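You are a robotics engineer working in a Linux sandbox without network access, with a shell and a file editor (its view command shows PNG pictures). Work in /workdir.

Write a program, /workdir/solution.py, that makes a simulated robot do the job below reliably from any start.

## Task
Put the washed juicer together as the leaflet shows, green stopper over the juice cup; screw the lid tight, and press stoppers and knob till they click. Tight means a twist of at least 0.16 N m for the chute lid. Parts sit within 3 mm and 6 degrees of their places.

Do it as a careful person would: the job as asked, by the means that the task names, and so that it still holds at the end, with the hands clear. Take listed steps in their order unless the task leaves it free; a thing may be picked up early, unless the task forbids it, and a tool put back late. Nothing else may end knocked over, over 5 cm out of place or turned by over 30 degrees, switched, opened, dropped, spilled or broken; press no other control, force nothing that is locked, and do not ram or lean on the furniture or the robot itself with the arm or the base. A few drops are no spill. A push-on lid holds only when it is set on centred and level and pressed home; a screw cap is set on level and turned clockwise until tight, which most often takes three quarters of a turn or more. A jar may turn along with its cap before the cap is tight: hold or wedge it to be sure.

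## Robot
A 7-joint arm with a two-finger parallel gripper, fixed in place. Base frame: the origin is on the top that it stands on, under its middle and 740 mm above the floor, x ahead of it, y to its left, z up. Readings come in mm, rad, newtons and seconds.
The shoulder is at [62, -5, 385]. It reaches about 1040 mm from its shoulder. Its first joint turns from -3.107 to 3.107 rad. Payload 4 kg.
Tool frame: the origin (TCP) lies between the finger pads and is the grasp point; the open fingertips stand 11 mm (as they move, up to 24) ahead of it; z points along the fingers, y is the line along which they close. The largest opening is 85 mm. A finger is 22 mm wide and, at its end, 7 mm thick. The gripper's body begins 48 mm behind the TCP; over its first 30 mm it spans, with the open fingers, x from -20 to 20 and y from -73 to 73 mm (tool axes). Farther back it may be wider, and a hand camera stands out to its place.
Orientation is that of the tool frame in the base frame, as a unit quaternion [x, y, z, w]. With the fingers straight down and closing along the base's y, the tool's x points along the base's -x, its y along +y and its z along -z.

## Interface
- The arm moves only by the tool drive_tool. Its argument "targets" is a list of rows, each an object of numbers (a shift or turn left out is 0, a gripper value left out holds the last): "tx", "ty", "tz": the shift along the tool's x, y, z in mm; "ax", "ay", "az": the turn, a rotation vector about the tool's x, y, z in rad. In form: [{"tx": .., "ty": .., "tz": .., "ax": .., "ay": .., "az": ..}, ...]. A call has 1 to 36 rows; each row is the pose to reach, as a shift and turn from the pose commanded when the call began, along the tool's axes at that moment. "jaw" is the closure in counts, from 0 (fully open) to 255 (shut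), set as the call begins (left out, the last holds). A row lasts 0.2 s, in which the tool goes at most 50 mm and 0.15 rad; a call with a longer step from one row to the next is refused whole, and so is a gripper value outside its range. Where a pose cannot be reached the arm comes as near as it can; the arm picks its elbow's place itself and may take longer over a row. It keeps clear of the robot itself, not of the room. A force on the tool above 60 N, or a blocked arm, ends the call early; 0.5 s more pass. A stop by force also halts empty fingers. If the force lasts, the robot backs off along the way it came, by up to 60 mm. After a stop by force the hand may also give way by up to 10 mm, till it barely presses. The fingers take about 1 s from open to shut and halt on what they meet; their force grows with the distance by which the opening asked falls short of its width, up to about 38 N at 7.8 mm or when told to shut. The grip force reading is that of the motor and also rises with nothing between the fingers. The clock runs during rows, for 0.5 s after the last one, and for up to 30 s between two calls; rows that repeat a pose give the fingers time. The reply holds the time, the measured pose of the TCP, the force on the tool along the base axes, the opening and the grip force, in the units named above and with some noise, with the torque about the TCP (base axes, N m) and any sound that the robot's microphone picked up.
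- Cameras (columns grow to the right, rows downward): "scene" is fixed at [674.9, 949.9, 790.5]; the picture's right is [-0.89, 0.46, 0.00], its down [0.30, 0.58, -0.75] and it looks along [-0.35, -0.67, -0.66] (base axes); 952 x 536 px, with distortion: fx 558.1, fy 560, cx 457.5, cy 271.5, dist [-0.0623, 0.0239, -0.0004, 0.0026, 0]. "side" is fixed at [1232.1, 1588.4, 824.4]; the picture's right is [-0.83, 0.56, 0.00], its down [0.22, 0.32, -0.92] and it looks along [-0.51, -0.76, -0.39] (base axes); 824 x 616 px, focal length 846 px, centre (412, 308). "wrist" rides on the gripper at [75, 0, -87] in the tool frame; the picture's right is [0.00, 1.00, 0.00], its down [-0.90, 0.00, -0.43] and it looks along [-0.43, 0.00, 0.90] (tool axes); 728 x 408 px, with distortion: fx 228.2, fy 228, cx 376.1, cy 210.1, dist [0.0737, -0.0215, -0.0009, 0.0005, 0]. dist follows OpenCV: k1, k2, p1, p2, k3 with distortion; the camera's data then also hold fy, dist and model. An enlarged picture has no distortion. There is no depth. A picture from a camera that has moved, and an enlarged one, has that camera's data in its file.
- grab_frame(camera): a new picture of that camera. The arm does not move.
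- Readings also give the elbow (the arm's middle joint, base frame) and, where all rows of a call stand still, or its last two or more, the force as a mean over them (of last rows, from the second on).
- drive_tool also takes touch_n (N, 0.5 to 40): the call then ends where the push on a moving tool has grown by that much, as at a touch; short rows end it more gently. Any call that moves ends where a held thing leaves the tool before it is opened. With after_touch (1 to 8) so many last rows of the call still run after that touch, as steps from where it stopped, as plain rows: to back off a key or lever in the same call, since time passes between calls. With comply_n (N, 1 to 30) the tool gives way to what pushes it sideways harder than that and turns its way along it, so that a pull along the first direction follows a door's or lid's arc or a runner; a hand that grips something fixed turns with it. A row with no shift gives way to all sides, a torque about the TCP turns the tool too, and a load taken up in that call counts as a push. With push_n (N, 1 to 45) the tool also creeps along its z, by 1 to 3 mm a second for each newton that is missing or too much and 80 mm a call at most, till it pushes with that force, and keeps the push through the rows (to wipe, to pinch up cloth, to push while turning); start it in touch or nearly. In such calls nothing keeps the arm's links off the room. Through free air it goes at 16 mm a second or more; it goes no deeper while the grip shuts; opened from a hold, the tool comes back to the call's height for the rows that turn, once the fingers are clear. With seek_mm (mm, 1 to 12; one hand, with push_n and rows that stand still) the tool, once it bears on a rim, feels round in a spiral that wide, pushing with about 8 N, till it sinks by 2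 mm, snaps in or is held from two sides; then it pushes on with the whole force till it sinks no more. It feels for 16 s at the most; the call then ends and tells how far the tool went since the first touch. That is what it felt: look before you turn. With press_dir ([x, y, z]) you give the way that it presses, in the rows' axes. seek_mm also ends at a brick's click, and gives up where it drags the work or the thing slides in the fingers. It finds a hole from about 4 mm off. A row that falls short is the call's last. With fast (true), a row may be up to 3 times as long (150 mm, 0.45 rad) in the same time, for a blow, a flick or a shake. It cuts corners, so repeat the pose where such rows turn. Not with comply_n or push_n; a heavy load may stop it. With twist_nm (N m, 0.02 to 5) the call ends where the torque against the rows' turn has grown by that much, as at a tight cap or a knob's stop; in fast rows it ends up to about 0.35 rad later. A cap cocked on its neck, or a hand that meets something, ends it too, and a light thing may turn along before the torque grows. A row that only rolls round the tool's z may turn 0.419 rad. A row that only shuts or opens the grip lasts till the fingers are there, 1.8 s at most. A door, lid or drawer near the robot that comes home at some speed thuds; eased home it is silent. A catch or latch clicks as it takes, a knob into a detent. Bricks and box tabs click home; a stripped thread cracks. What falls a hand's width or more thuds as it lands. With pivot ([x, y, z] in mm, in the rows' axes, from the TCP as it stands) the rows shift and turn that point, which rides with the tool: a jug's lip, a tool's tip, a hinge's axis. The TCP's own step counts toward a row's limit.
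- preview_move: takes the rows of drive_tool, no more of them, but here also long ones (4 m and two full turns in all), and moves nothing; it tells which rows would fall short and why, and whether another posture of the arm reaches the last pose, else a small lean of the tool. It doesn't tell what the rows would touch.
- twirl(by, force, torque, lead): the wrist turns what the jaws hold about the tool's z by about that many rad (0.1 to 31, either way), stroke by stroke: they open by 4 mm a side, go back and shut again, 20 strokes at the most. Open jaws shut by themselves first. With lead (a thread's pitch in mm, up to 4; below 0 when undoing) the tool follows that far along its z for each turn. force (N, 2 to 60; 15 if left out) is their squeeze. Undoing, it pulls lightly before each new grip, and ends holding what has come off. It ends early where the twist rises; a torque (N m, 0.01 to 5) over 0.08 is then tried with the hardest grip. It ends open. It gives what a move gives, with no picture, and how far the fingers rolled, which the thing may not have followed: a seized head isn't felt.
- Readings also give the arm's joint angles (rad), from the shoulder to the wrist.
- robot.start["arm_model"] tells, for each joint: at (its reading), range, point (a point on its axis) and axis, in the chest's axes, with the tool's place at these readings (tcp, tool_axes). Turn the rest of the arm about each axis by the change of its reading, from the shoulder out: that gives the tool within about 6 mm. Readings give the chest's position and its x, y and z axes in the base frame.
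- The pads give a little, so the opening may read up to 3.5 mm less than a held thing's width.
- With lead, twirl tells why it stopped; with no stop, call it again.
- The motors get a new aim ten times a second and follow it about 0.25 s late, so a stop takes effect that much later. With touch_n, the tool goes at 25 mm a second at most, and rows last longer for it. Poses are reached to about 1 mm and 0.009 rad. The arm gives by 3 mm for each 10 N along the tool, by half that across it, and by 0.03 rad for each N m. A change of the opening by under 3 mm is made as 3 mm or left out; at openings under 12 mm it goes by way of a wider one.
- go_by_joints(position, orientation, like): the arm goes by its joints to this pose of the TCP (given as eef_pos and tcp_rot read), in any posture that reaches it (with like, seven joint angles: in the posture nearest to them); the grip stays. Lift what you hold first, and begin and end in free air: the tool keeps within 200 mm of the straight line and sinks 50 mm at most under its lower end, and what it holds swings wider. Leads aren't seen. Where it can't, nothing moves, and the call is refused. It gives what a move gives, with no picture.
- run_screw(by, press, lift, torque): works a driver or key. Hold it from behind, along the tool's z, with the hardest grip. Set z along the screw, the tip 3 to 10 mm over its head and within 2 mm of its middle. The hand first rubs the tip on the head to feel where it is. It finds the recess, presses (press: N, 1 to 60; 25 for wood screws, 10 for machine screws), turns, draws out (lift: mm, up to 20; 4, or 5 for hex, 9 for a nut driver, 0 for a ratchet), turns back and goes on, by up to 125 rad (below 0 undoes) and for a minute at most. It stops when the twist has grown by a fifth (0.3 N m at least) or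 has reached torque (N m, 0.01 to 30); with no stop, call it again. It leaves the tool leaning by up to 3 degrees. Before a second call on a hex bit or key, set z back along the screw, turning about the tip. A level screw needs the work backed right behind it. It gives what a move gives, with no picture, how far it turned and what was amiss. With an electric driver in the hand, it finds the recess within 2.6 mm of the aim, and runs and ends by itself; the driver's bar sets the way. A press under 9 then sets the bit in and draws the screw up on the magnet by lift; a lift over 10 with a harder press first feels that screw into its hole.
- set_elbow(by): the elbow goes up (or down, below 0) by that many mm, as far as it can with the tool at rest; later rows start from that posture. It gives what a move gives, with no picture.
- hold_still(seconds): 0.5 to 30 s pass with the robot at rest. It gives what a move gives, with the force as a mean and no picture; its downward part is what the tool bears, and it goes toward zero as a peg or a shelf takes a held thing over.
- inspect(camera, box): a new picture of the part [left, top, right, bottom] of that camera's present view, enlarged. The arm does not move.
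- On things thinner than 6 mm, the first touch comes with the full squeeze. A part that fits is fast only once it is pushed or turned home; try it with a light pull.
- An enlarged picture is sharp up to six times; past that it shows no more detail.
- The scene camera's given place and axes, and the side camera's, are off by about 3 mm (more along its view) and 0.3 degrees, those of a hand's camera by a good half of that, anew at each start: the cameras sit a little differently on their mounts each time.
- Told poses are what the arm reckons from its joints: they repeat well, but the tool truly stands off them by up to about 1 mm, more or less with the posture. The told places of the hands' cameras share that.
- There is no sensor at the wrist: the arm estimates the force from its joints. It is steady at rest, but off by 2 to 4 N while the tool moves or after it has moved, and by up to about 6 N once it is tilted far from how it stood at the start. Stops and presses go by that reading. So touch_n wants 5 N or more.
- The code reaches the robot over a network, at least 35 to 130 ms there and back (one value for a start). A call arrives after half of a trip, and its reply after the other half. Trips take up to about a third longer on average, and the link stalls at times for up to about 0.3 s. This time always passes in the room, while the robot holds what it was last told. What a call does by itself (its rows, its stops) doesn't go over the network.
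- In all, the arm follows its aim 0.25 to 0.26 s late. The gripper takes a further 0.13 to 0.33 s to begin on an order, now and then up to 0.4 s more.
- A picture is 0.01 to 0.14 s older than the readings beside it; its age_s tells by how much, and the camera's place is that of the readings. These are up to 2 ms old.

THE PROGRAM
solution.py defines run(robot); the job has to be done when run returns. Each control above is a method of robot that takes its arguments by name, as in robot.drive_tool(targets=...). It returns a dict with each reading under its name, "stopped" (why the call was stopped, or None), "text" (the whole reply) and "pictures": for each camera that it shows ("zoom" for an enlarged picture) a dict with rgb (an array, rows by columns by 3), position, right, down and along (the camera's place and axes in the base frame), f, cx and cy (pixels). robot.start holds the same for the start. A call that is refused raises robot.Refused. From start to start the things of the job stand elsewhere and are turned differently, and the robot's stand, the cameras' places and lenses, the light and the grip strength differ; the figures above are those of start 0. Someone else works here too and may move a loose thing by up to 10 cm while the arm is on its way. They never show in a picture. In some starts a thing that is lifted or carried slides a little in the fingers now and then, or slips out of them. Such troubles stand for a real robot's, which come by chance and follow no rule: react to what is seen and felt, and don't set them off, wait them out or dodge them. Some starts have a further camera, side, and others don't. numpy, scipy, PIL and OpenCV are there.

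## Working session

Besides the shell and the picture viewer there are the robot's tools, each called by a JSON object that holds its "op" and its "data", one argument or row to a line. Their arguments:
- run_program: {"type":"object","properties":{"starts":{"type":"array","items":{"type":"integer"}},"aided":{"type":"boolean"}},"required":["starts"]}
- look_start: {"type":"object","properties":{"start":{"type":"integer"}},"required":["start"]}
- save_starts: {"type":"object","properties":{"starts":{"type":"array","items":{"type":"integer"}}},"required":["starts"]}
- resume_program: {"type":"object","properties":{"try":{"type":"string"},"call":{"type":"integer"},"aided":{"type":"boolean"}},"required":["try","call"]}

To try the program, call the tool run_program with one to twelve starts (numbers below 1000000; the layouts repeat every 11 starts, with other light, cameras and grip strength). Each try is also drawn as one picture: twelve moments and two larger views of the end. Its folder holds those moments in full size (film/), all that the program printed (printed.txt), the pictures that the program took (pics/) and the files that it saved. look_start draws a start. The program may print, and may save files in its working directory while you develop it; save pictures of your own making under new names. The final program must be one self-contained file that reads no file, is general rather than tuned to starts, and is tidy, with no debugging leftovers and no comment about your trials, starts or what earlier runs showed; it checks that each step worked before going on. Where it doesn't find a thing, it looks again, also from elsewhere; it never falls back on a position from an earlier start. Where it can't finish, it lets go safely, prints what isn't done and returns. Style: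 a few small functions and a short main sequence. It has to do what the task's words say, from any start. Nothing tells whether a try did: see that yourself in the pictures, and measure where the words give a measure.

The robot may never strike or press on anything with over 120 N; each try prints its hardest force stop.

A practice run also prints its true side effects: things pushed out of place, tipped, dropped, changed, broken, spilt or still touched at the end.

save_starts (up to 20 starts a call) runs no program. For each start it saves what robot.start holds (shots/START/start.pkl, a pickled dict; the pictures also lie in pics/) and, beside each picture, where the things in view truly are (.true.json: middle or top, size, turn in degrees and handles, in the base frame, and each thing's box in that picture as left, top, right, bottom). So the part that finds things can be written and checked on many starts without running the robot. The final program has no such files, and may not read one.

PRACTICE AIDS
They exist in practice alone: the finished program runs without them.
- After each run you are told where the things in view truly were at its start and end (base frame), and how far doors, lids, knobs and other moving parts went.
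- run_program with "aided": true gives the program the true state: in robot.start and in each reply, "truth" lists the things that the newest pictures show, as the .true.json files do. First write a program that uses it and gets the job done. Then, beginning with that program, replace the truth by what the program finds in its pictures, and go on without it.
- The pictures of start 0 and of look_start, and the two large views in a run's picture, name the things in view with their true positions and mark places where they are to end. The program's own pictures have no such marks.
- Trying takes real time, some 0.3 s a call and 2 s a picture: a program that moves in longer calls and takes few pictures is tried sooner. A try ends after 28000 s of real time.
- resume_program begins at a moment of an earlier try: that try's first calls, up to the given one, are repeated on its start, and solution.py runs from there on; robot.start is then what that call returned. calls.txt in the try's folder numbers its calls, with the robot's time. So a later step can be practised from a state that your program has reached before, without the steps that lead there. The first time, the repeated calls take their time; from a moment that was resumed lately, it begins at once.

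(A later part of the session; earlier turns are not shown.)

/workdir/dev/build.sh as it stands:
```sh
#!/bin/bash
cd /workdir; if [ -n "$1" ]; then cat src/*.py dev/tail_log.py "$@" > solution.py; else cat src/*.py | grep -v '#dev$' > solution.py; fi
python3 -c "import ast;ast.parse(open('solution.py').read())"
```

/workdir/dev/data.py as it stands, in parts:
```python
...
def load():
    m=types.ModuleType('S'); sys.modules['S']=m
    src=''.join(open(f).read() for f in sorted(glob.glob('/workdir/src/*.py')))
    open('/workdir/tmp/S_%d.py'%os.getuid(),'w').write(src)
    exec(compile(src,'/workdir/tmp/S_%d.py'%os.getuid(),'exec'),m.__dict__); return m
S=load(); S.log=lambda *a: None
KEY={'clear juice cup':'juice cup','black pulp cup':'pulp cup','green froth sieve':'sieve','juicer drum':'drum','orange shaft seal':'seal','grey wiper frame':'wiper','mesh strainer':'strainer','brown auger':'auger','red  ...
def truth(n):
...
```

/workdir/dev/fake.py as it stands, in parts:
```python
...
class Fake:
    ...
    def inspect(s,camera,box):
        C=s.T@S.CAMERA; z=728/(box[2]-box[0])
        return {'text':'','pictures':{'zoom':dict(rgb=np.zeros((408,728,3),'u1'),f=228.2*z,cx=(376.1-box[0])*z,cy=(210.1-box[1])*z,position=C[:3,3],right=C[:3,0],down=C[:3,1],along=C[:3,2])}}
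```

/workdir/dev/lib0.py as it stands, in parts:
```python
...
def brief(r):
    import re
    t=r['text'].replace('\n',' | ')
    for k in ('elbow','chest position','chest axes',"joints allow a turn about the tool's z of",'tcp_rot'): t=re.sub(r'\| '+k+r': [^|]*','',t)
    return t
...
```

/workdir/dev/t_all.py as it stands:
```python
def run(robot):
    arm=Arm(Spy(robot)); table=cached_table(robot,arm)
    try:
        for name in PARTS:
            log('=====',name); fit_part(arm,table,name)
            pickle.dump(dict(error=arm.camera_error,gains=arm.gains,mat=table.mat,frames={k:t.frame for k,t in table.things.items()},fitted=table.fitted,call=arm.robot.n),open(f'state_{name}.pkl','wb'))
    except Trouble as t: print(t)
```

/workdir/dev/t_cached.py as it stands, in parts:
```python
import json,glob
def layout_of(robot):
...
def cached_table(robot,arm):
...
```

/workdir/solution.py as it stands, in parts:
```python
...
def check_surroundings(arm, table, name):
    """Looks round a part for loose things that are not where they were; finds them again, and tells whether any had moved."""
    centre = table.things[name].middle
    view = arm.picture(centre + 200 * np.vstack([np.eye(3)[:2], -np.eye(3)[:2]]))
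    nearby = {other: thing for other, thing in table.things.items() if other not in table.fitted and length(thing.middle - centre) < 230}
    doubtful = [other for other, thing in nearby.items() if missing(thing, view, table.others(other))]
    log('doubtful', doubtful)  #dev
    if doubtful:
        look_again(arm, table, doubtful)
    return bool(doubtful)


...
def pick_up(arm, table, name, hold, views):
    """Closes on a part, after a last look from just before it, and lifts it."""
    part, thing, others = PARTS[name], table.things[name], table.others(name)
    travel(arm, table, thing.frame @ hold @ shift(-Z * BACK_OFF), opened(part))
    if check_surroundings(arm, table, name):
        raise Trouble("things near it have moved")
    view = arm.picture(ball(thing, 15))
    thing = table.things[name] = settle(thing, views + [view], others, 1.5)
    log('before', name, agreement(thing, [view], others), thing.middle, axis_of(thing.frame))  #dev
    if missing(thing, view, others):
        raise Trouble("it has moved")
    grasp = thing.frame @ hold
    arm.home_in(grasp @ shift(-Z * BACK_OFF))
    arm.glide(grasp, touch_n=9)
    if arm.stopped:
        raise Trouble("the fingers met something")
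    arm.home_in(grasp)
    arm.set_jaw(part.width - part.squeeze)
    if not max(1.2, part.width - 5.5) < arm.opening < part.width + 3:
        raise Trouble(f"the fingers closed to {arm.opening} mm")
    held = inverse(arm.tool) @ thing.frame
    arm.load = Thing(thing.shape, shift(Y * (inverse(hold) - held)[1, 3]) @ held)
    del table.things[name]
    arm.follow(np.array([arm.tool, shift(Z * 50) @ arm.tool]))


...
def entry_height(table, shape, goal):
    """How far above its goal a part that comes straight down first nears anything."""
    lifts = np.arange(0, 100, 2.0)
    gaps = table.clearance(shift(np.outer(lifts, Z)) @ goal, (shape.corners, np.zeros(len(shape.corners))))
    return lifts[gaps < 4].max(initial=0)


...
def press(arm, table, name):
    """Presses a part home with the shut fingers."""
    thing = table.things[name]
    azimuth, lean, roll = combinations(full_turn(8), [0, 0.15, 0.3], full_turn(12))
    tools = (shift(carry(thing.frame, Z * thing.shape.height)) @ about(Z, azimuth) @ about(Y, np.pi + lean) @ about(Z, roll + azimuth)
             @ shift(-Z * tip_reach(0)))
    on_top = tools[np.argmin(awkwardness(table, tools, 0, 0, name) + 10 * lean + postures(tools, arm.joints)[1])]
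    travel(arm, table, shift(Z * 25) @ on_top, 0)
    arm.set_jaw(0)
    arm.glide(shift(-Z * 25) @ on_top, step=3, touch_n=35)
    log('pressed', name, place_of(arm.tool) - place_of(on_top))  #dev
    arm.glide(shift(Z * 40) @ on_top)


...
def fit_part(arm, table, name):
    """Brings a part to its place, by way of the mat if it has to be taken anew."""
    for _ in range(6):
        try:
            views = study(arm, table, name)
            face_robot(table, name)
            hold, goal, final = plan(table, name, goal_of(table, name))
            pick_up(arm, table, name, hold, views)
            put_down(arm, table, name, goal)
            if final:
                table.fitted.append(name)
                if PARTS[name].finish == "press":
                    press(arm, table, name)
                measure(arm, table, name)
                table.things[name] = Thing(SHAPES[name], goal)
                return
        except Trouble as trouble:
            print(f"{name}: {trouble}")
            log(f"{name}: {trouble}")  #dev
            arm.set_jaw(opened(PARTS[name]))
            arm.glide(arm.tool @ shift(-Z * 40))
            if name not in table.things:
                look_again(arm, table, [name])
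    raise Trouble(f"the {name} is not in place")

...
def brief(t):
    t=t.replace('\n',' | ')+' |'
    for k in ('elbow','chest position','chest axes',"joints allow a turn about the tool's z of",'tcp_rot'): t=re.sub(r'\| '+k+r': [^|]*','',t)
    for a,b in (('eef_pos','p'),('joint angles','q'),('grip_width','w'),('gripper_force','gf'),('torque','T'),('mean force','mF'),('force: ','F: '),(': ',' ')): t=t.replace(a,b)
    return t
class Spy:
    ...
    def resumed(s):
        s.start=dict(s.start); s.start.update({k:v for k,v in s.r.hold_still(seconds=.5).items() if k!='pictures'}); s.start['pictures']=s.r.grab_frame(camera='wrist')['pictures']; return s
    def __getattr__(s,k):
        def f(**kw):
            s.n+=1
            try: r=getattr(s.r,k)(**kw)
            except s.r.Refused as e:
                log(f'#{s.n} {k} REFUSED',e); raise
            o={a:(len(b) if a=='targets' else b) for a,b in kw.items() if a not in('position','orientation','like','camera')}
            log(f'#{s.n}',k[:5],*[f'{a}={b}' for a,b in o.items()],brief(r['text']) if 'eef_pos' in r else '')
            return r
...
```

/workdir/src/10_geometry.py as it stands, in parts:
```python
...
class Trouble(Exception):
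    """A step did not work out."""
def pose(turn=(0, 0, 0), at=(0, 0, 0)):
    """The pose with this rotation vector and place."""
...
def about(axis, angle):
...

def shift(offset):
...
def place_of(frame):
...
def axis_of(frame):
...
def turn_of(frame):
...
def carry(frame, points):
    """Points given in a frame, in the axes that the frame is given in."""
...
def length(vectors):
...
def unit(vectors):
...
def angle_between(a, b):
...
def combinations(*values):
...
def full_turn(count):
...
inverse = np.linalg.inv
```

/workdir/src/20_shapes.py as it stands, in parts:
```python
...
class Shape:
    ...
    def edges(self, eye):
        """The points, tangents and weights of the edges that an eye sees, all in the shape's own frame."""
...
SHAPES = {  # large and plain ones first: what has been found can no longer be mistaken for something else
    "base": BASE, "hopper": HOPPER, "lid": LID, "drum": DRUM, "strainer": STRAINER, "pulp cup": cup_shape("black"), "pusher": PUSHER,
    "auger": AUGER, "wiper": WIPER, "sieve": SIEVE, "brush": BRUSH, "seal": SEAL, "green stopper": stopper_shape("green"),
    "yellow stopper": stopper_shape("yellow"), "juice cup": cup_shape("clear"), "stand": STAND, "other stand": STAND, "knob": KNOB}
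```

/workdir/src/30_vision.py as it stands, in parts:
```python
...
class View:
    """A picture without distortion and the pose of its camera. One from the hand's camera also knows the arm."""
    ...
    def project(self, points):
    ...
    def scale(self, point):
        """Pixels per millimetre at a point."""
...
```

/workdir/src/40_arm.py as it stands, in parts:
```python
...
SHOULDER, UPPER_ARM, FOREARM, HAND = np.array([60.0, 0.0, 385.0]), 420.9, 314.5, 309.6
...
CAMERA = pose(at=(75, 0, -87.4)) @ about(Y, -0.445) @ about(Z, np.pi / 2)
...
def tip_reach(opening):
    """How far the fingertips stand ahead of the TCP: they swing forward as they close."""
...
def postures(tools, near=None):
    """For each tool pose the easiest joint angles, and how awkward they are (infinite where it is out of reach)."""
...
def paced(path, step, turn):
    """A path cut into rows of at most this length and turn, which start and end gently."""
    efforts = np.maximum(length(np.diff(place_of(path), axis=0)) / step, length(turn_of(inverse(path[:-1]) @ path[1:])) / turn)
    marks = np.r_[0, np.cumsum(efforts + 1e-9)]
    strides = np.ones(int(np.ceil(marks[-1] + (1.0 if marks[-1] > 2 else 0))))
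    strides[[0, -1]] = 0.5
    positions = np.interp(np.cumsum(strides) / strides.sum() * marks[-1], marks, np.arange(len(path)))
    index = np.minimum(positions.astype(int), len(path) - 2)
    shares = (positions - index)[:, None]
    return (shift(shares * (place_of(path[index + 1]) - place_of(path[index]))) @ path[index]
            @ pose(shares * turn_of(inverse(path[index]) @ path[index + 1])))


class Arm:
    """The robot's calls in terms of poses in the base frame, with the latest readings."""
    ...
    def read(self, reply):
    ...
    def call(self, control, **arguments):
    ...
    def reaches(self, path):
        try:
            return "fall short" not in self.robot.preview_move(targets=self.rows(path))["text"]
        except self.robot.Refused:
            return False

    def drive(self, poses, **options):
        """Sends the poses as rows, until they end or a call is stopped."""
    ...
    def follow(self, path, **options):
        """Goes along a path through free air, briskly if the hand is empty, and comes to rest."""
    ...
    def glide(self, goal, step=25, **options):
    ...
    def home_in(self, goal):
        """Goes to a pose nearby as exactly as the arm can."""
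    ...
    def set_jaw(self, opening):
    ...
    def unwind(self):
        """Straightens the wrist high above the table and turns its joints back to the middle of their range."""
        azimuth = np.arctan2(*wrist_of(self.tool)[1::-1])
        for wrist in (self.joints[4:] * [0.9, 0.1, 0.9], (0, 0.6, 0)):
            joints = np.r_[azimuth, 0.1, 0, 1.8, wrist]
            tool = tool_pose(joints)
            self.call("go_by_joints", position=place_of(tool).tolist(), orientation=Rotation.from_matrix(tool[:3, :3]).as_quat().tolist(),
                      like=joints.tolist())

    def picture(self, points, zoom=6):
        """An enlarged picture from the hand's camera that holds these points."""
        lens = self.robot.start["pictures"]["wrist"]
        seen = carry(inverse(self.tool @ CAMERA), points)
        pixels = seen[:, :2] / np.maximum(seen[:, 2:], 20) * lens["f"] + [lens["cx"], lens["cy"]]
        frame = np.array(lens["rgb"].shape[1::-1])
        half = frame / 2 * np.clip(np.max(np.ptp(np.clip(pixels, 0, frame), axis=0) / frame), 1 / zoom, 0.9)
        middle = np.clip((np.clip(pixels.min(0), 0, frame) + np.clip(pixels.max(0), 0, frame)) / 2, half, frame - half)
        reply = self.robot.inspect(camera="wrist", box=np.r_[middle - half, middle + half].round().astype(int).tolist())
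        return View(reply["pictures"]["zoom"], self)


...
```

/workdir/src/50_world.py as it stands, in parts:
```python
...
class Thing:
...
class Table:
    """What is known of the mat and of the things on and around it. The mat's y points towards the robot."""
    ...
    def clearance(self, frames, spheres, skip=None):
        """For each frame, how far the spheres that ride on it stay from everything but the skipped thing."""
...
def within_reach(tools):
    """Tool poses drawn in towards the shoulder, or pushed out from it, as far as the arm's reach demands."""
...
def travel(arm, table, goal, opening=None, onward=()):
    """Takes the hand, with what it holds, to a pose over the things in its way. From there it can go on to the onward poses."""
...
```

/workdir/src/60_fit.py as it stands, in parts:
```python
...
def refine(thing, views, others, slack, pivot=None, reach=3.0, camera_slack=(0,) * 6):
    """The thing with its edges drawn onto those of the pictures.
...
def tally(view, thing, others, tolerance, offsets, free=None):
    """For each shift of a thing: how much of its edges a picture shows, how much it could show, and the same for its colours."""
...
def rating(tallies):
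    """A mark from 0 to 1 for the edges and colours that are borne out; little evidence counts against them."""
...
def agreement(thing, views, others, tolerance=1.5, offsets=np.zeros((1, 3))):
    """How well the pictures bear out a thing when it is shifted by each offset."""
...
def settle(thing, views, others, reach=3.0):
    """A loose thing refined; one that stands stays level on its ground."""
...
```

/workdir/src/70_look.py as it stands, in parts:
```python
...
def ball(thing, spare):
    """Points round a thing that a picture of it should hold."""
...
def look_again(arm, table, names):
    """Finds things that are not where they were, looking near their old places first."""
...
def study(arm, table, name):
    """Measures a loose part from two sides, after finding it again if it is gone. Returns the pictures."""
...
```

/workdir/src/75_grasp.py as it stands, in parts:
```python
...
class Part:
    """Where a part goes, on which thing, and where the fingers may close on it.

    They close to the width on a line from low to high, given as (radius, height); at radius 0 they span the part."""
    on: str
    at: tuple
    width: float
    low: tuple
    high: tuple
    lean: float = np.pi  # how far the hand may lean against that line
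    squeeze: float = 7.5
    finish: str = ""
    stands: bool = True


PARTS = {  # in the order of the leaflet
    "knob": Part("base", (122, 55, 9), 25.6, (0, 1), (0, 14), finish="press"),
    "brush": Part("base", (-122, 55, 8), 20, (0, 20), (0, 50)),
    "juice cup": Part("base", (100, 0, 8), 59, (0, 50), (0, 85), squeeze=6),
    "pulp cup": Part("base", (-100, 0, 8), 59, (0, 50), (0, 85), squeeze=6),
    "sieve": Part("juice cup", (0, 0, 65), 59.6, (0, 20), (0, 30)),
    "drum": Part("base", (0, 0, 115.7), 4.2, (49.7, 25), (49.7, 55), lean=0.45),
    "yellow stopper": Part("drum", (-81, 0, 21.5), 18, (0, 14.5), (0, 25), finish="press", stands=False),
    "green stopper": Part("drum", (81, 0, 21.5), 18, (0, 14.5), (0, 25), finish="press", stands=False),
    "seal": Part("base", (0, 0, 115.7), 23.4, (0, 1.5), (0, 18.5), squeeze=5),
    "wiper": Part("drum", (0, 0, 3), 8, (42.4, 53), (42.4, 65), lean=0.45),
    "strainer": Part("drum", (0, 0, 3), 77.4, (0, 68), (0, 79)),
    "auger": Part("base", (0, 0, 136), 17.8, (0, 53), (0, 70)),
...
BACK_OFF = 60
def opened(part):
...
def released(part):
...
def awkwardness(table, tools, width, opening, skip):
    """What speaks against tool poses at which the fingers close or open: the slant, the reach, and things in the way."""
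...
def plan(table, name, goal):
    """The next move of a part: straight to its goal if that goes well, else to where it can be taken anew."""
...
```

```bash
cd /workdir; sed -n 314,326p runs/009_start15/log.txt | cut -c1-330; grep -h "heard\|left the" runs/0*/log.txt | cut -c1-400 | head; cat shots/2/pics/000_scene.true.json | head -c 900; echo; sed -n 190,202p runs/009_start13/log.txt | cut -c1-330
```

```text
#252 drive targets=1 t 380.9 | p [306.8, -151.1, 194.5] | F [1.1, 2.3, -0.3] | T [-0.19, 0.03, 0.34] | w 17.6 | gf 17.8 | q [-0.766, 0.972, 0.035, 1.55, -0.234, 1.593, -0.127] |
#253 drive targets=1 t 381.8 | p [306.6, -150.9, 194.7] | F [1.6, 2.4, 0.3] | T [-0.24, 0.06, 0.38] | w 17.6 | gf 17.8 | q [-0.773, 0.969, 0.033, 1.557, -0.239, 1.587, -0.122] |
#254 drive targets=1 t 382.6 | p [306.9, -151.0, 193.0] | F [2.2, 2.3, 1.5] | T [-0.32, 0.03, 0.46] | w 17.6 | gf 18.6 | q [-0.771, 0.981, 0.035, 1.546, -0.239, 1.597, -0.126] |
#255 drive targets=6 touch_n=7 t 384.6 | p [306.2, -151.8, 177.0] | F [0.7, 2.3, 4.4] | T [-0.24, -0.21, 0.2] | w 17.6 | gf 18.1 | q [-0.77, 1.012, 0.035, 1.541, -0.236, 1.571, -0.115] | stopped in row 6 the force on the tool changed by as much as was asked; the commanded pose now lies on the row's line, as far along as the tool
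down yellow stopper entry 14.0 off [-0.38 -0.71 -0.03]
#256 drive targets=1 jaw=171 t 385.8 | p [306.2, -152.0, 175.6] | F [0.4, 1.9, 2.1] | mF [0.43, 2.06, 3.03] | T [-0.3, -0.17, 0.22] | w 28.0 | gf 0.0 | q [-0.77, 1.016, 0.035, 1.539, -0.236, 1.569, -0.115] |
#257 drive targets=4 t 387.3 | p [331.4, -195.2, 209.5] | F [0.3, 3.4, 0.0] | T [-0.25, -0.02, 0.34] | w 28.0 | gf 0.0 | q [-0.787, 1.025, 0.047, 1.34, -0.225, 1.758, -0.138] |
#258 drive targets=6 fast=True jaw=255 t 389.8 | p [295.1, -132.3, 225.2] | F [0.5, -2.3, -1.0] | T [0.22, -0.03, 0.04] | w 0.0 | gf 23.1 | q [-0.499, 0.225, 0.016, 2.321, 0.002, 0.599, -0.012] |
#259 drive targets=1 jaw=255 t 390.6 | p [295.2, -132.3, 225.1] | F [0.2, -2.1, -1.0] | mF [0.18, -2.11, -1.03] | T [0.21, -0.05, 0.06] | w 0.0 | gf 22.7 | q [-0.499, 0.225, 0.014, 2.321, 0.002, 0.597, -0.012] |
#260 drive targets=18 touch_n=35 t 394.9 | p [293.1, -139.5, 184.1] | F [-11.4, -13.1, 26.2] | T [-0.19, 0.09, 0.18] | w 0.0 | gf 22.2 | q [-0.522, 0.342, 0.017, 2.384, 0.0, 0.405, 0.014] |
pressed yellow stopper [ -1.85  -6.79 -16.22]
#261 drive targets=4 t 396.3 | p [296.8, -126.2, 231.5] | F [-0.2, 1.0, -0.4] | T [-0.2, -0.05, 0.16] | w 0.0 | gf 22.6 | q [-0.496, 0.209, 0.005, 2.309, -0.009, 0.632, -0.012] |
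#262 drive targets=2 fast=True t 397.7 | p [316.9, -153.5, 297.3] | F [0.0, 2.1, 0.4] | T [-0.32, -0.07, 0.22] | w 0.0 | gf 22.8 | q [-0.56, 0.384, 0.005, 1.829, -0.021, 1.292, 0.175] |
t: 246.9 | eef_pos: [444.5, -106.9, 301.6] | force: [-1.1, 0.7, 0.5] | torque: [-0.11, -0.31, -0.15] | grip_width: 0.0 | gripper_force: 31.0 | joint angles: [-0.284, 0.33, -0.012, 1.819, 0.005, 0.993, 0.093] | stopped in row 5: the held thing left the tool; the commanded pose is now the measured one
#88 drive targets=18 touch_n=35 t 145.3 | p [247.5, 219.6, 64.8] | F [-0.1, 1.6, 1.2] | T [-0.15, 0.0, -0.02] | w 0.0 | gf 22.2 | q [0.86, 0.764, 0.002, 2.384, 0.274, -0.007, 2.007] | heard snap | stopped in row 16 the force on the tool changed by as much as was asked; the commanded pose now lies on the row's line, as far along as the tool got |
#41 drive targets=18 touch_n=35 t 61.0 | p [247.6, 268.3, 64.9] | F [1.5, 0.0, 3.3] | T [0.03, 0.19, 0.03] | w 0.0 | gf 33.2 | q [0.918, 0.773, -0.058, 2.257, 0.36, 0.124, 0.258] | heard snap | stopped in row 16 the force on the tool changed by as much as was asked; the commanded pose now lies on the row's line, as far along as the tool got |
#156 drive targets=2 fast=False t 231.5 | p [368.4, 618.0, 96.4] | F [1.0, 0.3, -0.5] | T [-0.05, 0.08, -0.06] | w 50.8 | gf 0.1 | q [1.293, 1.346, 0.902, 0.682, -0.99, 1.414, -2.08] | stopped in row 2 the held thing left the tool; the commanded pose is now the measured one |
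#40 drive targets=18 touch_n=35 t 63.5 | p [400.7, 50.9, 64.9] | F [-0.8, 1.1, 3.3] | T [-0.14, -0.08, 0.07] | w 0.0 | gf 17.7 | q [0.084, 0.782, -0.087, 2.203, 0.377, 0.171, 0.012] | heard snap | stopped in row 16 the force on the tool changed by as much as was asked; the commanded pose now lies on the row's line, as far along as the tool got |
#15 drive targets=3 t 75.2 | p [247.7, 268.1, 65.1] | F [1.1, -1.1, 15.7] | mF [1.29, -1.1, 15.61] | T [0.02, 0.01, 0.01] | w 0.0 | gf 32.6 | q [0.922, 0.773, -0.052, 2.26, 0.361, 0.117, 0.257] | heard snap |
{"time_s": 0.0, "things": [{"name": "clear juice cup", "centre": [518.0, 507.0, 55.0], "size": [59.0, 59.0, 85.0], "yaw": -142.0, "tilt": 0, "foot_top_z": [12.0, 97.0], "box": [431, 377, 466, 435]}, {"name": "black pulp cup", "centre": [430.0, -280.0, 55.0], "size": [59.0, 59.0, 85.0], "yaw": -74.0, "tilt": 0, "foot_top_z": [12.0, 97.0], "box": [331, 169, 357, 209]}, {"name": "green froth sieve", "centre": [366.0, 617.0, 21.0], "size": [59.0, 59.0, 30.0], "yaw": -113.0, "tilt": 19, "foot_top_z": [-6.0, 48.0], "box": [540, 413, 576, 448]}, {"name": "juicer drum", "centre": [198.0, -188.0, 40.0], "size": [188.0, 103.0, 55.0], "yaw": 100.0, "tilt": 0, "foot_top_z": [12.0, 67.0], "box": [416, 170, 468, 214]}, {"name": "orange shaft seal", "centre": [482.0, 231.0, 22.0], "size": [23.0, 23.0, 20.0], "yaw": -128.0, "tilt": 0, "foot_top_z": [12.0, 32.0], "box": [399, 314, 411, 328]}, {"name": "g
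#151 drive targets=4 touch_n=9 t 225.9 | p [368.1, 617.5, 46.6] | F [-0.5, 0.0, 0.4] | T [0.06, -0.09, 0.07] | w 74.3 | gf 0.0 | q [1.285, 1.41, 0.864, 0.681, -0.993, 1.339, -2.08] |
#152 drive targets=1 t 226.7 | p [367.6, 618.7, 46.9] | F [0.8, -1.1, 0.4] | T [0.17, 0.03, 0.0] | w 74.3 | gf 0.1 | q [1.285, 1.412, 0.864, 0.677, -0.993, 1.339, -2.084] |
#153 drive targets=1 t 227.4 | p [368.0, 617.9, 46.7] | F [0.5, -1.0, 0.1] | T [0.14, -0.03, 0.02] | w 74.3 | gf 0.1 | q [1.286, 1.414, 0.867, 0.67, -0.988, 1.344, -2.091] |
#154 drive targets=1 t 228.2 | p [368.1, 617.6, 46.4] | F [0.1, 0.5, 0.3] | T [-0.1, 0.01, 0.0] | w 74.3 | gf 0.1 | q [1.285, 1.41, 0.862, 0.682, -0.991, 1.337, -2.08] |
#155 drive targets=1 jaw=99 t 230.2 | p [368.0, 617.7, 46.7] | F [0.7, 0.0, 0.7] | mF [0.59, 0.21, 0.62] | T [0.01, 0.15, -0.01] | w 59.9 | gf 33.4 | q [1.283, 1.41, 0.862, 0.679, -0.99, 1.34, -2.075] |
#156 drive targets=2 fast=False t 231.5 | p [368.4, 618.0, 96.4] | F [1.0, 0.3, -0.5] | T [-0.05, 0.08, -0.06] | w 50.8 | gf 0.1 | q [1.293, 1.346, 0.902, 0.682, -0.99, 1.414, -2.08] | stopped in row 2 the held thing left the tool; the commanded pose is now the measured one |
sieve: it slipped out of the fingers
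#157 drive targets=1 jaw=34 t 232.6 | p [368.4, 618.0, 96.2] | F [1.1, 0.2, -0.4] | mF [1.06, 0.14, -0.52] | T [-0.03, 0.09, -0.06] | w 74.0 | gf 0.1 | q [1.293, 1.346, 0.902, 0.682, -0.99, 1.412, -2.08] |
#158 drive targets=2 t 233.6 | p [373.0, 616.0, 135.6] | F [0.3, 0.8, -0.8] | T [-0.14, 0.11, -0.04] | w 74.0 | gf 0.1 | q [1.279, 1.295, 0.904, 0.658, -0.962, 1.471, -2.096] |
#159 drive targets=14 fast=True t 237.1 | p [288.1, 604.8, 400.3] | F [0.0, 1.0, -0.1] | T [-0.13, 0.0, 0.0] | w 74.0 | gf 0.0 | q [1.229, 0.623, -0.07, 1.049, 0.173, 1.187, 0.276] |
#160 inspe box=[232, 89, 495, 236] 
#161 drive targets=4 fast=True t 238.7 | p [437.7, 500.0, 401.6] | F [-0.6, 1.0, -0.2] | T [-0.32, -0.04, 0.0] | w 74.0 | gf 0.0 | q [0.7, 0.801, -0.22, 0.728, -0.143, 1.578, 0.689] |
#162 inspe box=[253, 87, 513, 233] 
```

```bash
cd /workdir; cat > src/80_handle.py <<'EOF'

# ---------------------------------------------------------------- picking up and putting down

def missing(thing, view, others):
    tallies = tally(view, thing, others, 2.5, np.zeros((1, 3)))[:, 0]
    whole = thing.shape.edges(carry(inverse(thing.frame), place_of(view.camera)))[2].sum()
    return tallies[1] > 0.4 * whole and rating(tallies) < 0.22


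def check_surroundings(arm, table, centre):
    """Looks round a place for loose parts that are not where they were, and finds them again."""
    nearby = {name: thing for name, thing in table.things.items()
              if name in PARTS and name not in table.fitted and length(thing.middle - centre) < 230}
    view = arm.picture(centre + 200 * np.array([X, Y, -X, -Y]))
    doubtful = [name for name, thing in nearby.items() if missing(thing, view, table.others(name))]
    gone = [name for name in doubtful if missing(nearby[name], arm.picture(ball(nearby[name], 15)), table.others(name))]
    log('doubtful', doubtful, gone)  #dev
    if gone:
        look_again(arm, table, gone)
        raise Trouble("the " + " and the ".join(gone) + " had moved")


def pick_up(arm, table, name, hold, views):
    """Closes on a part, after a last look from just before it. Returns a picture of it in the fingers."""
    part, thing, others = PARTS[name], table.things[name], table.others(name)
    travel(arm, table, thing.frame @ hold @ shift(-Z * BACK_OFF), opened(part), [thing.frame @ hold, shift(Z * 50) @ thing.frame @ hold])
    check_surroundings(arm, table, thing.middle)
    view = arm.picture(ball(thing, 15))
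    thing = table.things[name] = settle(thing, views + [view], others, 1.5)
    log('before', name, agreement(thing, [view], others), thing.middle, axis_of(thing.frame))  #dev
    if missing(thing, view, others):
        raise Trouble("it has moved")
    grasp = thing.frame @ hold
    arm.home_in(grasp @ shift(-Z * BACK_OFF))
    arm.glide(grasp, touch_n=9)
    if arm.stopped:
        raise Trouble("the fingers met something")
    arm.home_in(grasp)
    arm.set_jaw(part.width - part.squeeze)
    if not max(1.2, part.width - 5.5) < arm.opening < part.width + 3:
        raise Trouble(f"the fingers closed to {arm.opening} mm")
    held = inverse(arm.tool) @ thing.frame
    arm.load = Thing(thing.shape, shift(Y * (inverse(hold) - held)[1, 3]) @ held)
    del table.things[name]
    return arm.picture(ball(thing, 15))


def seen_in_hand(view, load, pads, swings):
    """How well a picture shows the load, and where in the tool's frame, if it may have slid and swung between the pads."""
    tool, best = view.told @ inverse(CAMERA), (0, None)
    for angle in swings:
        guess = Thing(load.shape, tool @ pads @ about(Y, angle) @ inverse(pads) @ load.frame)
        guess = refine(guess, [view], [], (0.005, 0.05, 0.005, 0.6, 0.3, 2), tool @ pads, 1.5)
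        score = agreement(guess, [view], [], 1)[0]
        best = (score, inverse(tool) @ guess.frame) if score > 1.07 * best[0] else best
    return best


def check_load(arm, name, first_view):
    """Compares how the part sits in the fingers with how it sat at first, since it may have slid or swung."""
    view = arm.picture(ball(Thing(arm.load.shape, arm.tool @ arm.load.frame), 15))
    pads = shift(Z * (tip_reach(PARTS[name].width) - 8)) @ about(Y, np.arctan2(-arm.tool[2, 0], -arm.tool[2, 2]))
    (was, before), (score, after) = seen_in_hand(first_view, arm.load, pads, [0]), seen_in_hand(view, arm.load, pads, [0])
    slide = inverse(pads) @ after @ inverse(before) @ pads  #dev
    log('load', name, round(was, 2), round(score, 2), 'moved', place_of(slide), turn_of(slide) * 57.3)  #dev
    keep('load', name=name, load=arm.load.frame, first=dump(first_view), now=dump(view), error=arm.camera_error, gains=arm.gains)  #dev


def entry_height(table, shape, goal):
    """How far above its goal a part that comes straight down first nears anything."""
    lifts = np.arange(0, 100, 2.0)
    gaps = table.clearance(shift(np.outer(lifts, Z)) @ goal, (shape.corners, np.zeros(len(shape.corners))))
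    return lifts[gaps < 4].max(initial=0)


def put_down(arm, table, name, goal, first_view):
    """Carries the part in the fingers over its goal and lowers it until it bears."""
    entry, seated = entry_height(table, SHAPES[name], goal), goal @ inverse(arm.load.frame)
    arm.follow(np.array([arm.tool, shift(Z * 50) @ arm.tool]))
    travel(arm, table, shift(Z * (entry + 20)) @ seated, onward=[seated, seated @ shift(-Z * BACK_OFF)])
    check_load(arm, name, first_view)
    seated = goal @ inverse(arm.load.frame)
    arm.home_in(shift(Z * (entry + 3)) @ seated)
    arm.glide(shift(-Z * PARTS[name].overshoot) @ seated, step=4, touch_n=7)
    log('down', name, 'entry', entry, 'off', place_of(arm.tool) - place_of(seated))  #dev
    if arm.tool[2, 3] > seated[2, 3] + 3 and PARTS[name].overshoot > 0:
        arm.drive(np.array([arm.tool] * 4), push_n=8, seek_mm=4, press_dir=(-arm.tool[2, :3]).tolist())
        log('sought', name, 'off', place_of(arm.tool) - place_of(seated))  #dev
    if arm.tool[2, 3] > seated[2, 3] + 6:
        raise Trouble("it does not go in")


def let_go(arm, table, name):
    """Opens the fingers and backs off."""
    if arm.load:
        table.things[name], arm.load = Thing(arm.load.shape, arm.tool @ arm.load.frame), None
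    arm.set_jaw(max(released(PARTS[name]), arm.opening))
    arm.glide(within_reach(arm.tool @ shift(-Z * BACK_OFF)))


def move_part(arm, table, name, hold, goal, views):
    """Takes a part to a goal, or back to where it was if it does not go there."""
    origin = table.things[name].frame
    first_view = pick_up(arm, table, name, hold, views)
    try:
        put_down(arm, table, name, goal, first_view)
    except Trouble:
        if arm.load:
            put_down(arm, table, name, origin, first_view)
        raise


def press(arm, table, name):
    """Presses a part home with the shut fingers."""
    thing = table.things[name]
    azimuth, lean, roll = combinations(full_turn(8), [0, 0.15, 0.3], full_turn(12))
    tools = (shift(carry(thing.frame, Z * thing.shape.height)) @ about(Z, azimuth) @ about(Y, np.pi + lean) @ about(Z, roll + azimuth)
             @ shift(-Z * tip_reach(0)))
    on_top = tools[np.argmin(awkwardness(table, tools, 0, 0, name) + 10 * lean + postures(tools, arm.joints)[1])]
    travel(arm, table, shift(Z * 25) @ on_top, 0, [on_top])
    arm.set_jaw(0)
    arm.glide(shift(-Z * 25) @ on_top, step=3, touch_n=35)
    log('pressed', name, place_of(arm.tool) - place_of(on_top))  #dev
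    arm.glide(shift(Z * 40) @ on_top)


def goal_of(table, name):
    return table.things[PARTS[name].on].frame @ shift(PARTS[name].at)


def in_place(table, name, views):
    """Whether a part sits where it belongs. If so, its height and level are taken from there."""
    thing, goal = table.things[name], goal_of(table, name)
    if length(place_of(thing.frame) - place_of(goal)) > 12:
        return False
    thing = refine(thing, views, table.others(name), (0.05, 0.05, 0.05, 3, 3, 3), reach=2.5)
    off = inverse(goal) @ thing.frame
    log('measured', name, agreement(thing, views, table.others(name)), place_of(off), turn_of(off) * 57.3, 'tilt', angle_between(axis_of(off), Z) * 57.3)  #dev
    if length(place_of(off)[:2]) > 2.8 or abs(off[2, 3]) > 3 or angle_between(axis_of(off), Z) > 0.08:
        return False
    level = Thing(thing.shape, goal @ pose(Z * turn_of(off)[2] * (not thing.shape.round), place_of(off) * [1, 1, 0]))
    table.things[name] = settle(level, views, table.others(name), 1.5)
    return True


def face_robot(table, name):
    thing = table.things[name]
    if name == "seal" and axis_of(thing.frame) @ (2 * Z + unit((SHOULDER - thing.middle) * [1, 1, 0])) < 0:
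        table.things[name] = Thing(thing.shape, thing.frame @ pose(X * np.pi, Z * thing.shape.height))


def fit_part(arm, table, name):
    """Brings a part to its place, by way of the mat if it has to be taken anew."""
    for _ in range(8):
        try:
            views = study(arm, table, name)
            face_robot(table, name)
            if in_place(table, name, views):
                table.fitted.append(name)
                if PARTS[name].finish == "press":
                    press(arm, table, name)
                return
            hold, goal, final = plan(table, name, goal_of(table, name))
            move_part(arm, table, name, hold, goal, views)
            if final and PARTS[name].finish == "screw":
                arm.call("twirl", by=12, force=25, torque=0.25, lead=3)
            let_go(arm, table, name)
            if final:
                table.things[name] = Thing(SHAPES[name], goal)
        except Trouble as trouble:
            print(f"{name}: {trouble}")
            log(f"TROUBLE {name}: {trouble}")  #dev
            let_go(arm, table, name)
            if name not in table.things:
                look_again(arm, table, [name])
    raise Trouble(f"the {name} is not in place")
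EOF
python3 - <<'EOF'
import re
p='/workdir/src/75_grasp.py'; s=open(p).read()
s=s.replace('''    stands: bool = True
''','''    stands: bool = True
    overshoot: float = 4  # how far past its seat it is sent when it is lowered
''')
s=s.replace('(0, 0, 65), 59.6','(0, 0, 64.5), 59.6')
s=s.replace('(-81, 0, 21.5), 18, (0, 14.5), (0, 25), finish="press", stands=False)','(-81, 0, 22.5), 18, (0, 14.5), (0, 25), finish="press", stands=False, overshoot=-1)')
s=s.replace('(81, 0, 21.5), 18, (0, 14.5), (0, 25), finish="press", stands=False)','(81, 0, 22.5), 18, (0, 14.5), (0, 25), finish="press", stands=False, overshoot=-1)')
open(p,'w').write(s)
EOF
cat > dev/tail_log.py <<'EOF'

# ---- dev
import pickle, time, os
def log(*x):
    with open('log.txt','a') as f: print(*x,file=f)
np.set_printoptions(suppress=True,precision=2,linewidth=200)
def dump(v): return dict(rgb=v.rgb,f=v.f,centre=v.centre,told=v.told,opening=v.opening)
_kept=[0]
def keep(kind,**d):
    _kept[0]+=1; pickle.dump(d,open(f'{kind}_{_kept[0]:02d}.pkl','wb')); log('kept',f'{kind}_{_kept[0]:02d}')
def brief(t):
    t=t.replace('\n',' | ')+' |'
    for k in ('elbow','chest position','chest axes',"joints allow a turn about the tool's z of",'tcp_rot'): t=re.sub(r'\| '+k+r': [^|]*','',t)
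    for a,b in (('eef_pos','p'),('joint angles','q'),('grip_width','w'),('gripper_force','gf'),('torque','T'),('mean force','mF'),('force: ','F: '),(': ',' '),
                ("; the commanded pose now lies on the row's line, as far along as the tool got",''),('the force on the tool changed by as much as was asked','TOUCH')): t=t.replace(a,b)
    return t
KEY={'clear juice cup':'juice cup','black pulp cup':'pulp cup','green froth sieve':'sieve','juicer drum':'drum','orange shaft seal':'seal','grey wiper frame':'wiper','mesh strainer':'strainer','brown auger':'auger','red hopper':'hopper','black pusher':'pusher','mesh brush':'brush','green juice stopper':'green stopper','yellow pulp stopper':'yellow stopper','chute lid':'lid','speed knob':'knob','juicer motor base':'base'}
class Spy:
    def __init__(s,r): s.r=r; s.start=r.start; s.Refused=r.Refused; s.n=0; s.watch=None; s.arm=None
    def resumed(s):
        s.start=dict(s.start); s.start.update({k:v for k,v in s.r.hold_still(seconds=.5).items() if k!='pictures'}); s.start['pictures']=s.r.grab_frame(camera='wrist')['pictures']; return s
    def __getattr__(s,k):
        def f(**kw):
            s.n+=1
            try: r=getattr(s.r,k)(**kw)
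            except s.r.Refused as e:
                log(f'#{s.n} {k} REFUSED',e); raise
            o={a:(len(b) if a=='targets' else np.round(b,2) if a=='press_dir' else b) for a,b in kw.items() if a not in('position','orientation','like','camera')}
            extra=''
            for t in r.get('truth') or []:
                if KEY.get(t['name'])==s.watch and k in('inspect','grab_frame'):
                    extra=f"TRUE {t['centre']} tilt {t['tilt']} yaw {t['yaw']}"
                    if s.arm and s.arm.load: extra+=f" true-believed in tool {carry(inverse(s.arm.tool),np.array(t['centre']))-s.arm.load.middle} tilt {57.3*angle_between(axis_of(s.arm.tool@s.arm.load.frame),Z):.1f}"
            log(f'#{s.n}',k[:5],*[f'{a}={b}' for a,b in o.items()],brief(r['text']) if 'eef_pos' in r and k!='preview_move' else r['text'][:150].replace('\n',' ') if k=='preview_move' else '',extra)
            return r
        return f
def outside(robot,point,half=60,camera='scene'):
    p=robot.grab_frame(camera=camera)['pictures'][camera]; v=View(p); c=v.project(np.array(point,float)); h=half*v.scale(np.array(point,float))
    k=p['rgb'].shape[1]/p['rgb'].shape[0]
    return robot.inspect(camera=camera,box=[int(c[0]-h*k),int(c[1]-h),int(c[0]+h*k),int(c[1]+h)])
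def save_state(arm,table,name):
    pickle.dump(dict(error=arm.camera_error,gains=arm.gains,mat=table.mat,half=table.half,frames={k:t.frame for k,t in table.things.items()},fitted=table.fitted,call=arm.robot.n),open(f'state_{name}.pkl','wb'))
    log('STATE',name,'call',arm.robot.n,'cpu',round(time.process_time()))
def restore(robot,path):
    r=Spy(robot).resumed(); arm=Arm(r); r.arm=arm; st=pickle.load(open(path,'rb')); arm.camera_error=st['error']; arm.gains=st['gains']
    table=Table(st['mat'],st.get('half',np.array([450.,180]))); table.things={k:Thing(SHAPES[k],f) for k,f in st['frames'].items()}; table.fitted=st['fitted']
    return arm,table
EOF
sed -i '/^def dump/d' dev/t_cached.py
cat > dev/t_x.py <<'EOF'
def press(arm, table, name):
    thing = table.things[name]
    azimuth, lean, roll = combinations(full_turn(8), [0, 0.15, 0.3], full_turn(12))
    tools = (shift(carry(thing.frame, Z * thing.shape.height)) @ about(Z, azimuth) @ about(Y, np.pi + lean) @ about(Z, roll + azimuth)
             @ shift(-Z * tip_reach(0)))
    on_top = tools[np.argmin(awkwardness(table, tools, 0, 0, name) + 10 * lean + postures(tools, arm.joints)[1])]
    travel(arm, table, shift(Z * 25) @ on_top, 0, [on_top])
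    arm.set_jaw(0); arm.home_in(shift(Z*3)@on_top); log('on top',place_of(on_top))
    d=inverse(arm.tool)[:3,:3]@-Z*1.2
    for i in range(24):
        arm.call('drive_tool',targets=[dict(tx=d[0],ty=d[1],tz=d[2])]*3)
        if 'heard' in arm.text or arm.force[2]>50: break
    arm.picture(ball(thing,20))
    arm.glide(shift(Z * 40) @ on_top)
    arm.picture(ball(thing,20))
def run(robot):
    r=Spy(robot); arm=Arm(r); r.arm=arm; table=cached_table(robot,arm); n=layout_of(robot)
    names=['yellow stopper'] if n in (1,2) else ['drum','seal','wiper','strainer','auger','lid','hopper','pusher']
    if n in (1,2): study(arm,table,'drum'); table.fitted.append('drum')
    try:
        for name in names:
            log('=====',name); r.watch=name; fit_part(arm,table,name); save_state(arm,table,name)
    except Trouble as t: print(t)
EOF
dev/build.sh dev/t_cached.py dev/t_x.py; ls tmp/found*
```

```text
tmp/found0.pkl
tmp/found1.pkl
tmp/found10.pkl
tmp/found2.pkl
tmp/found3.pkl
tmp/found4.pkl
tmp/found5.pkl
tmp/found6.pkl
tmp/found7.pkl
tmp/found8.pkl
tmp/found9.pkl
```

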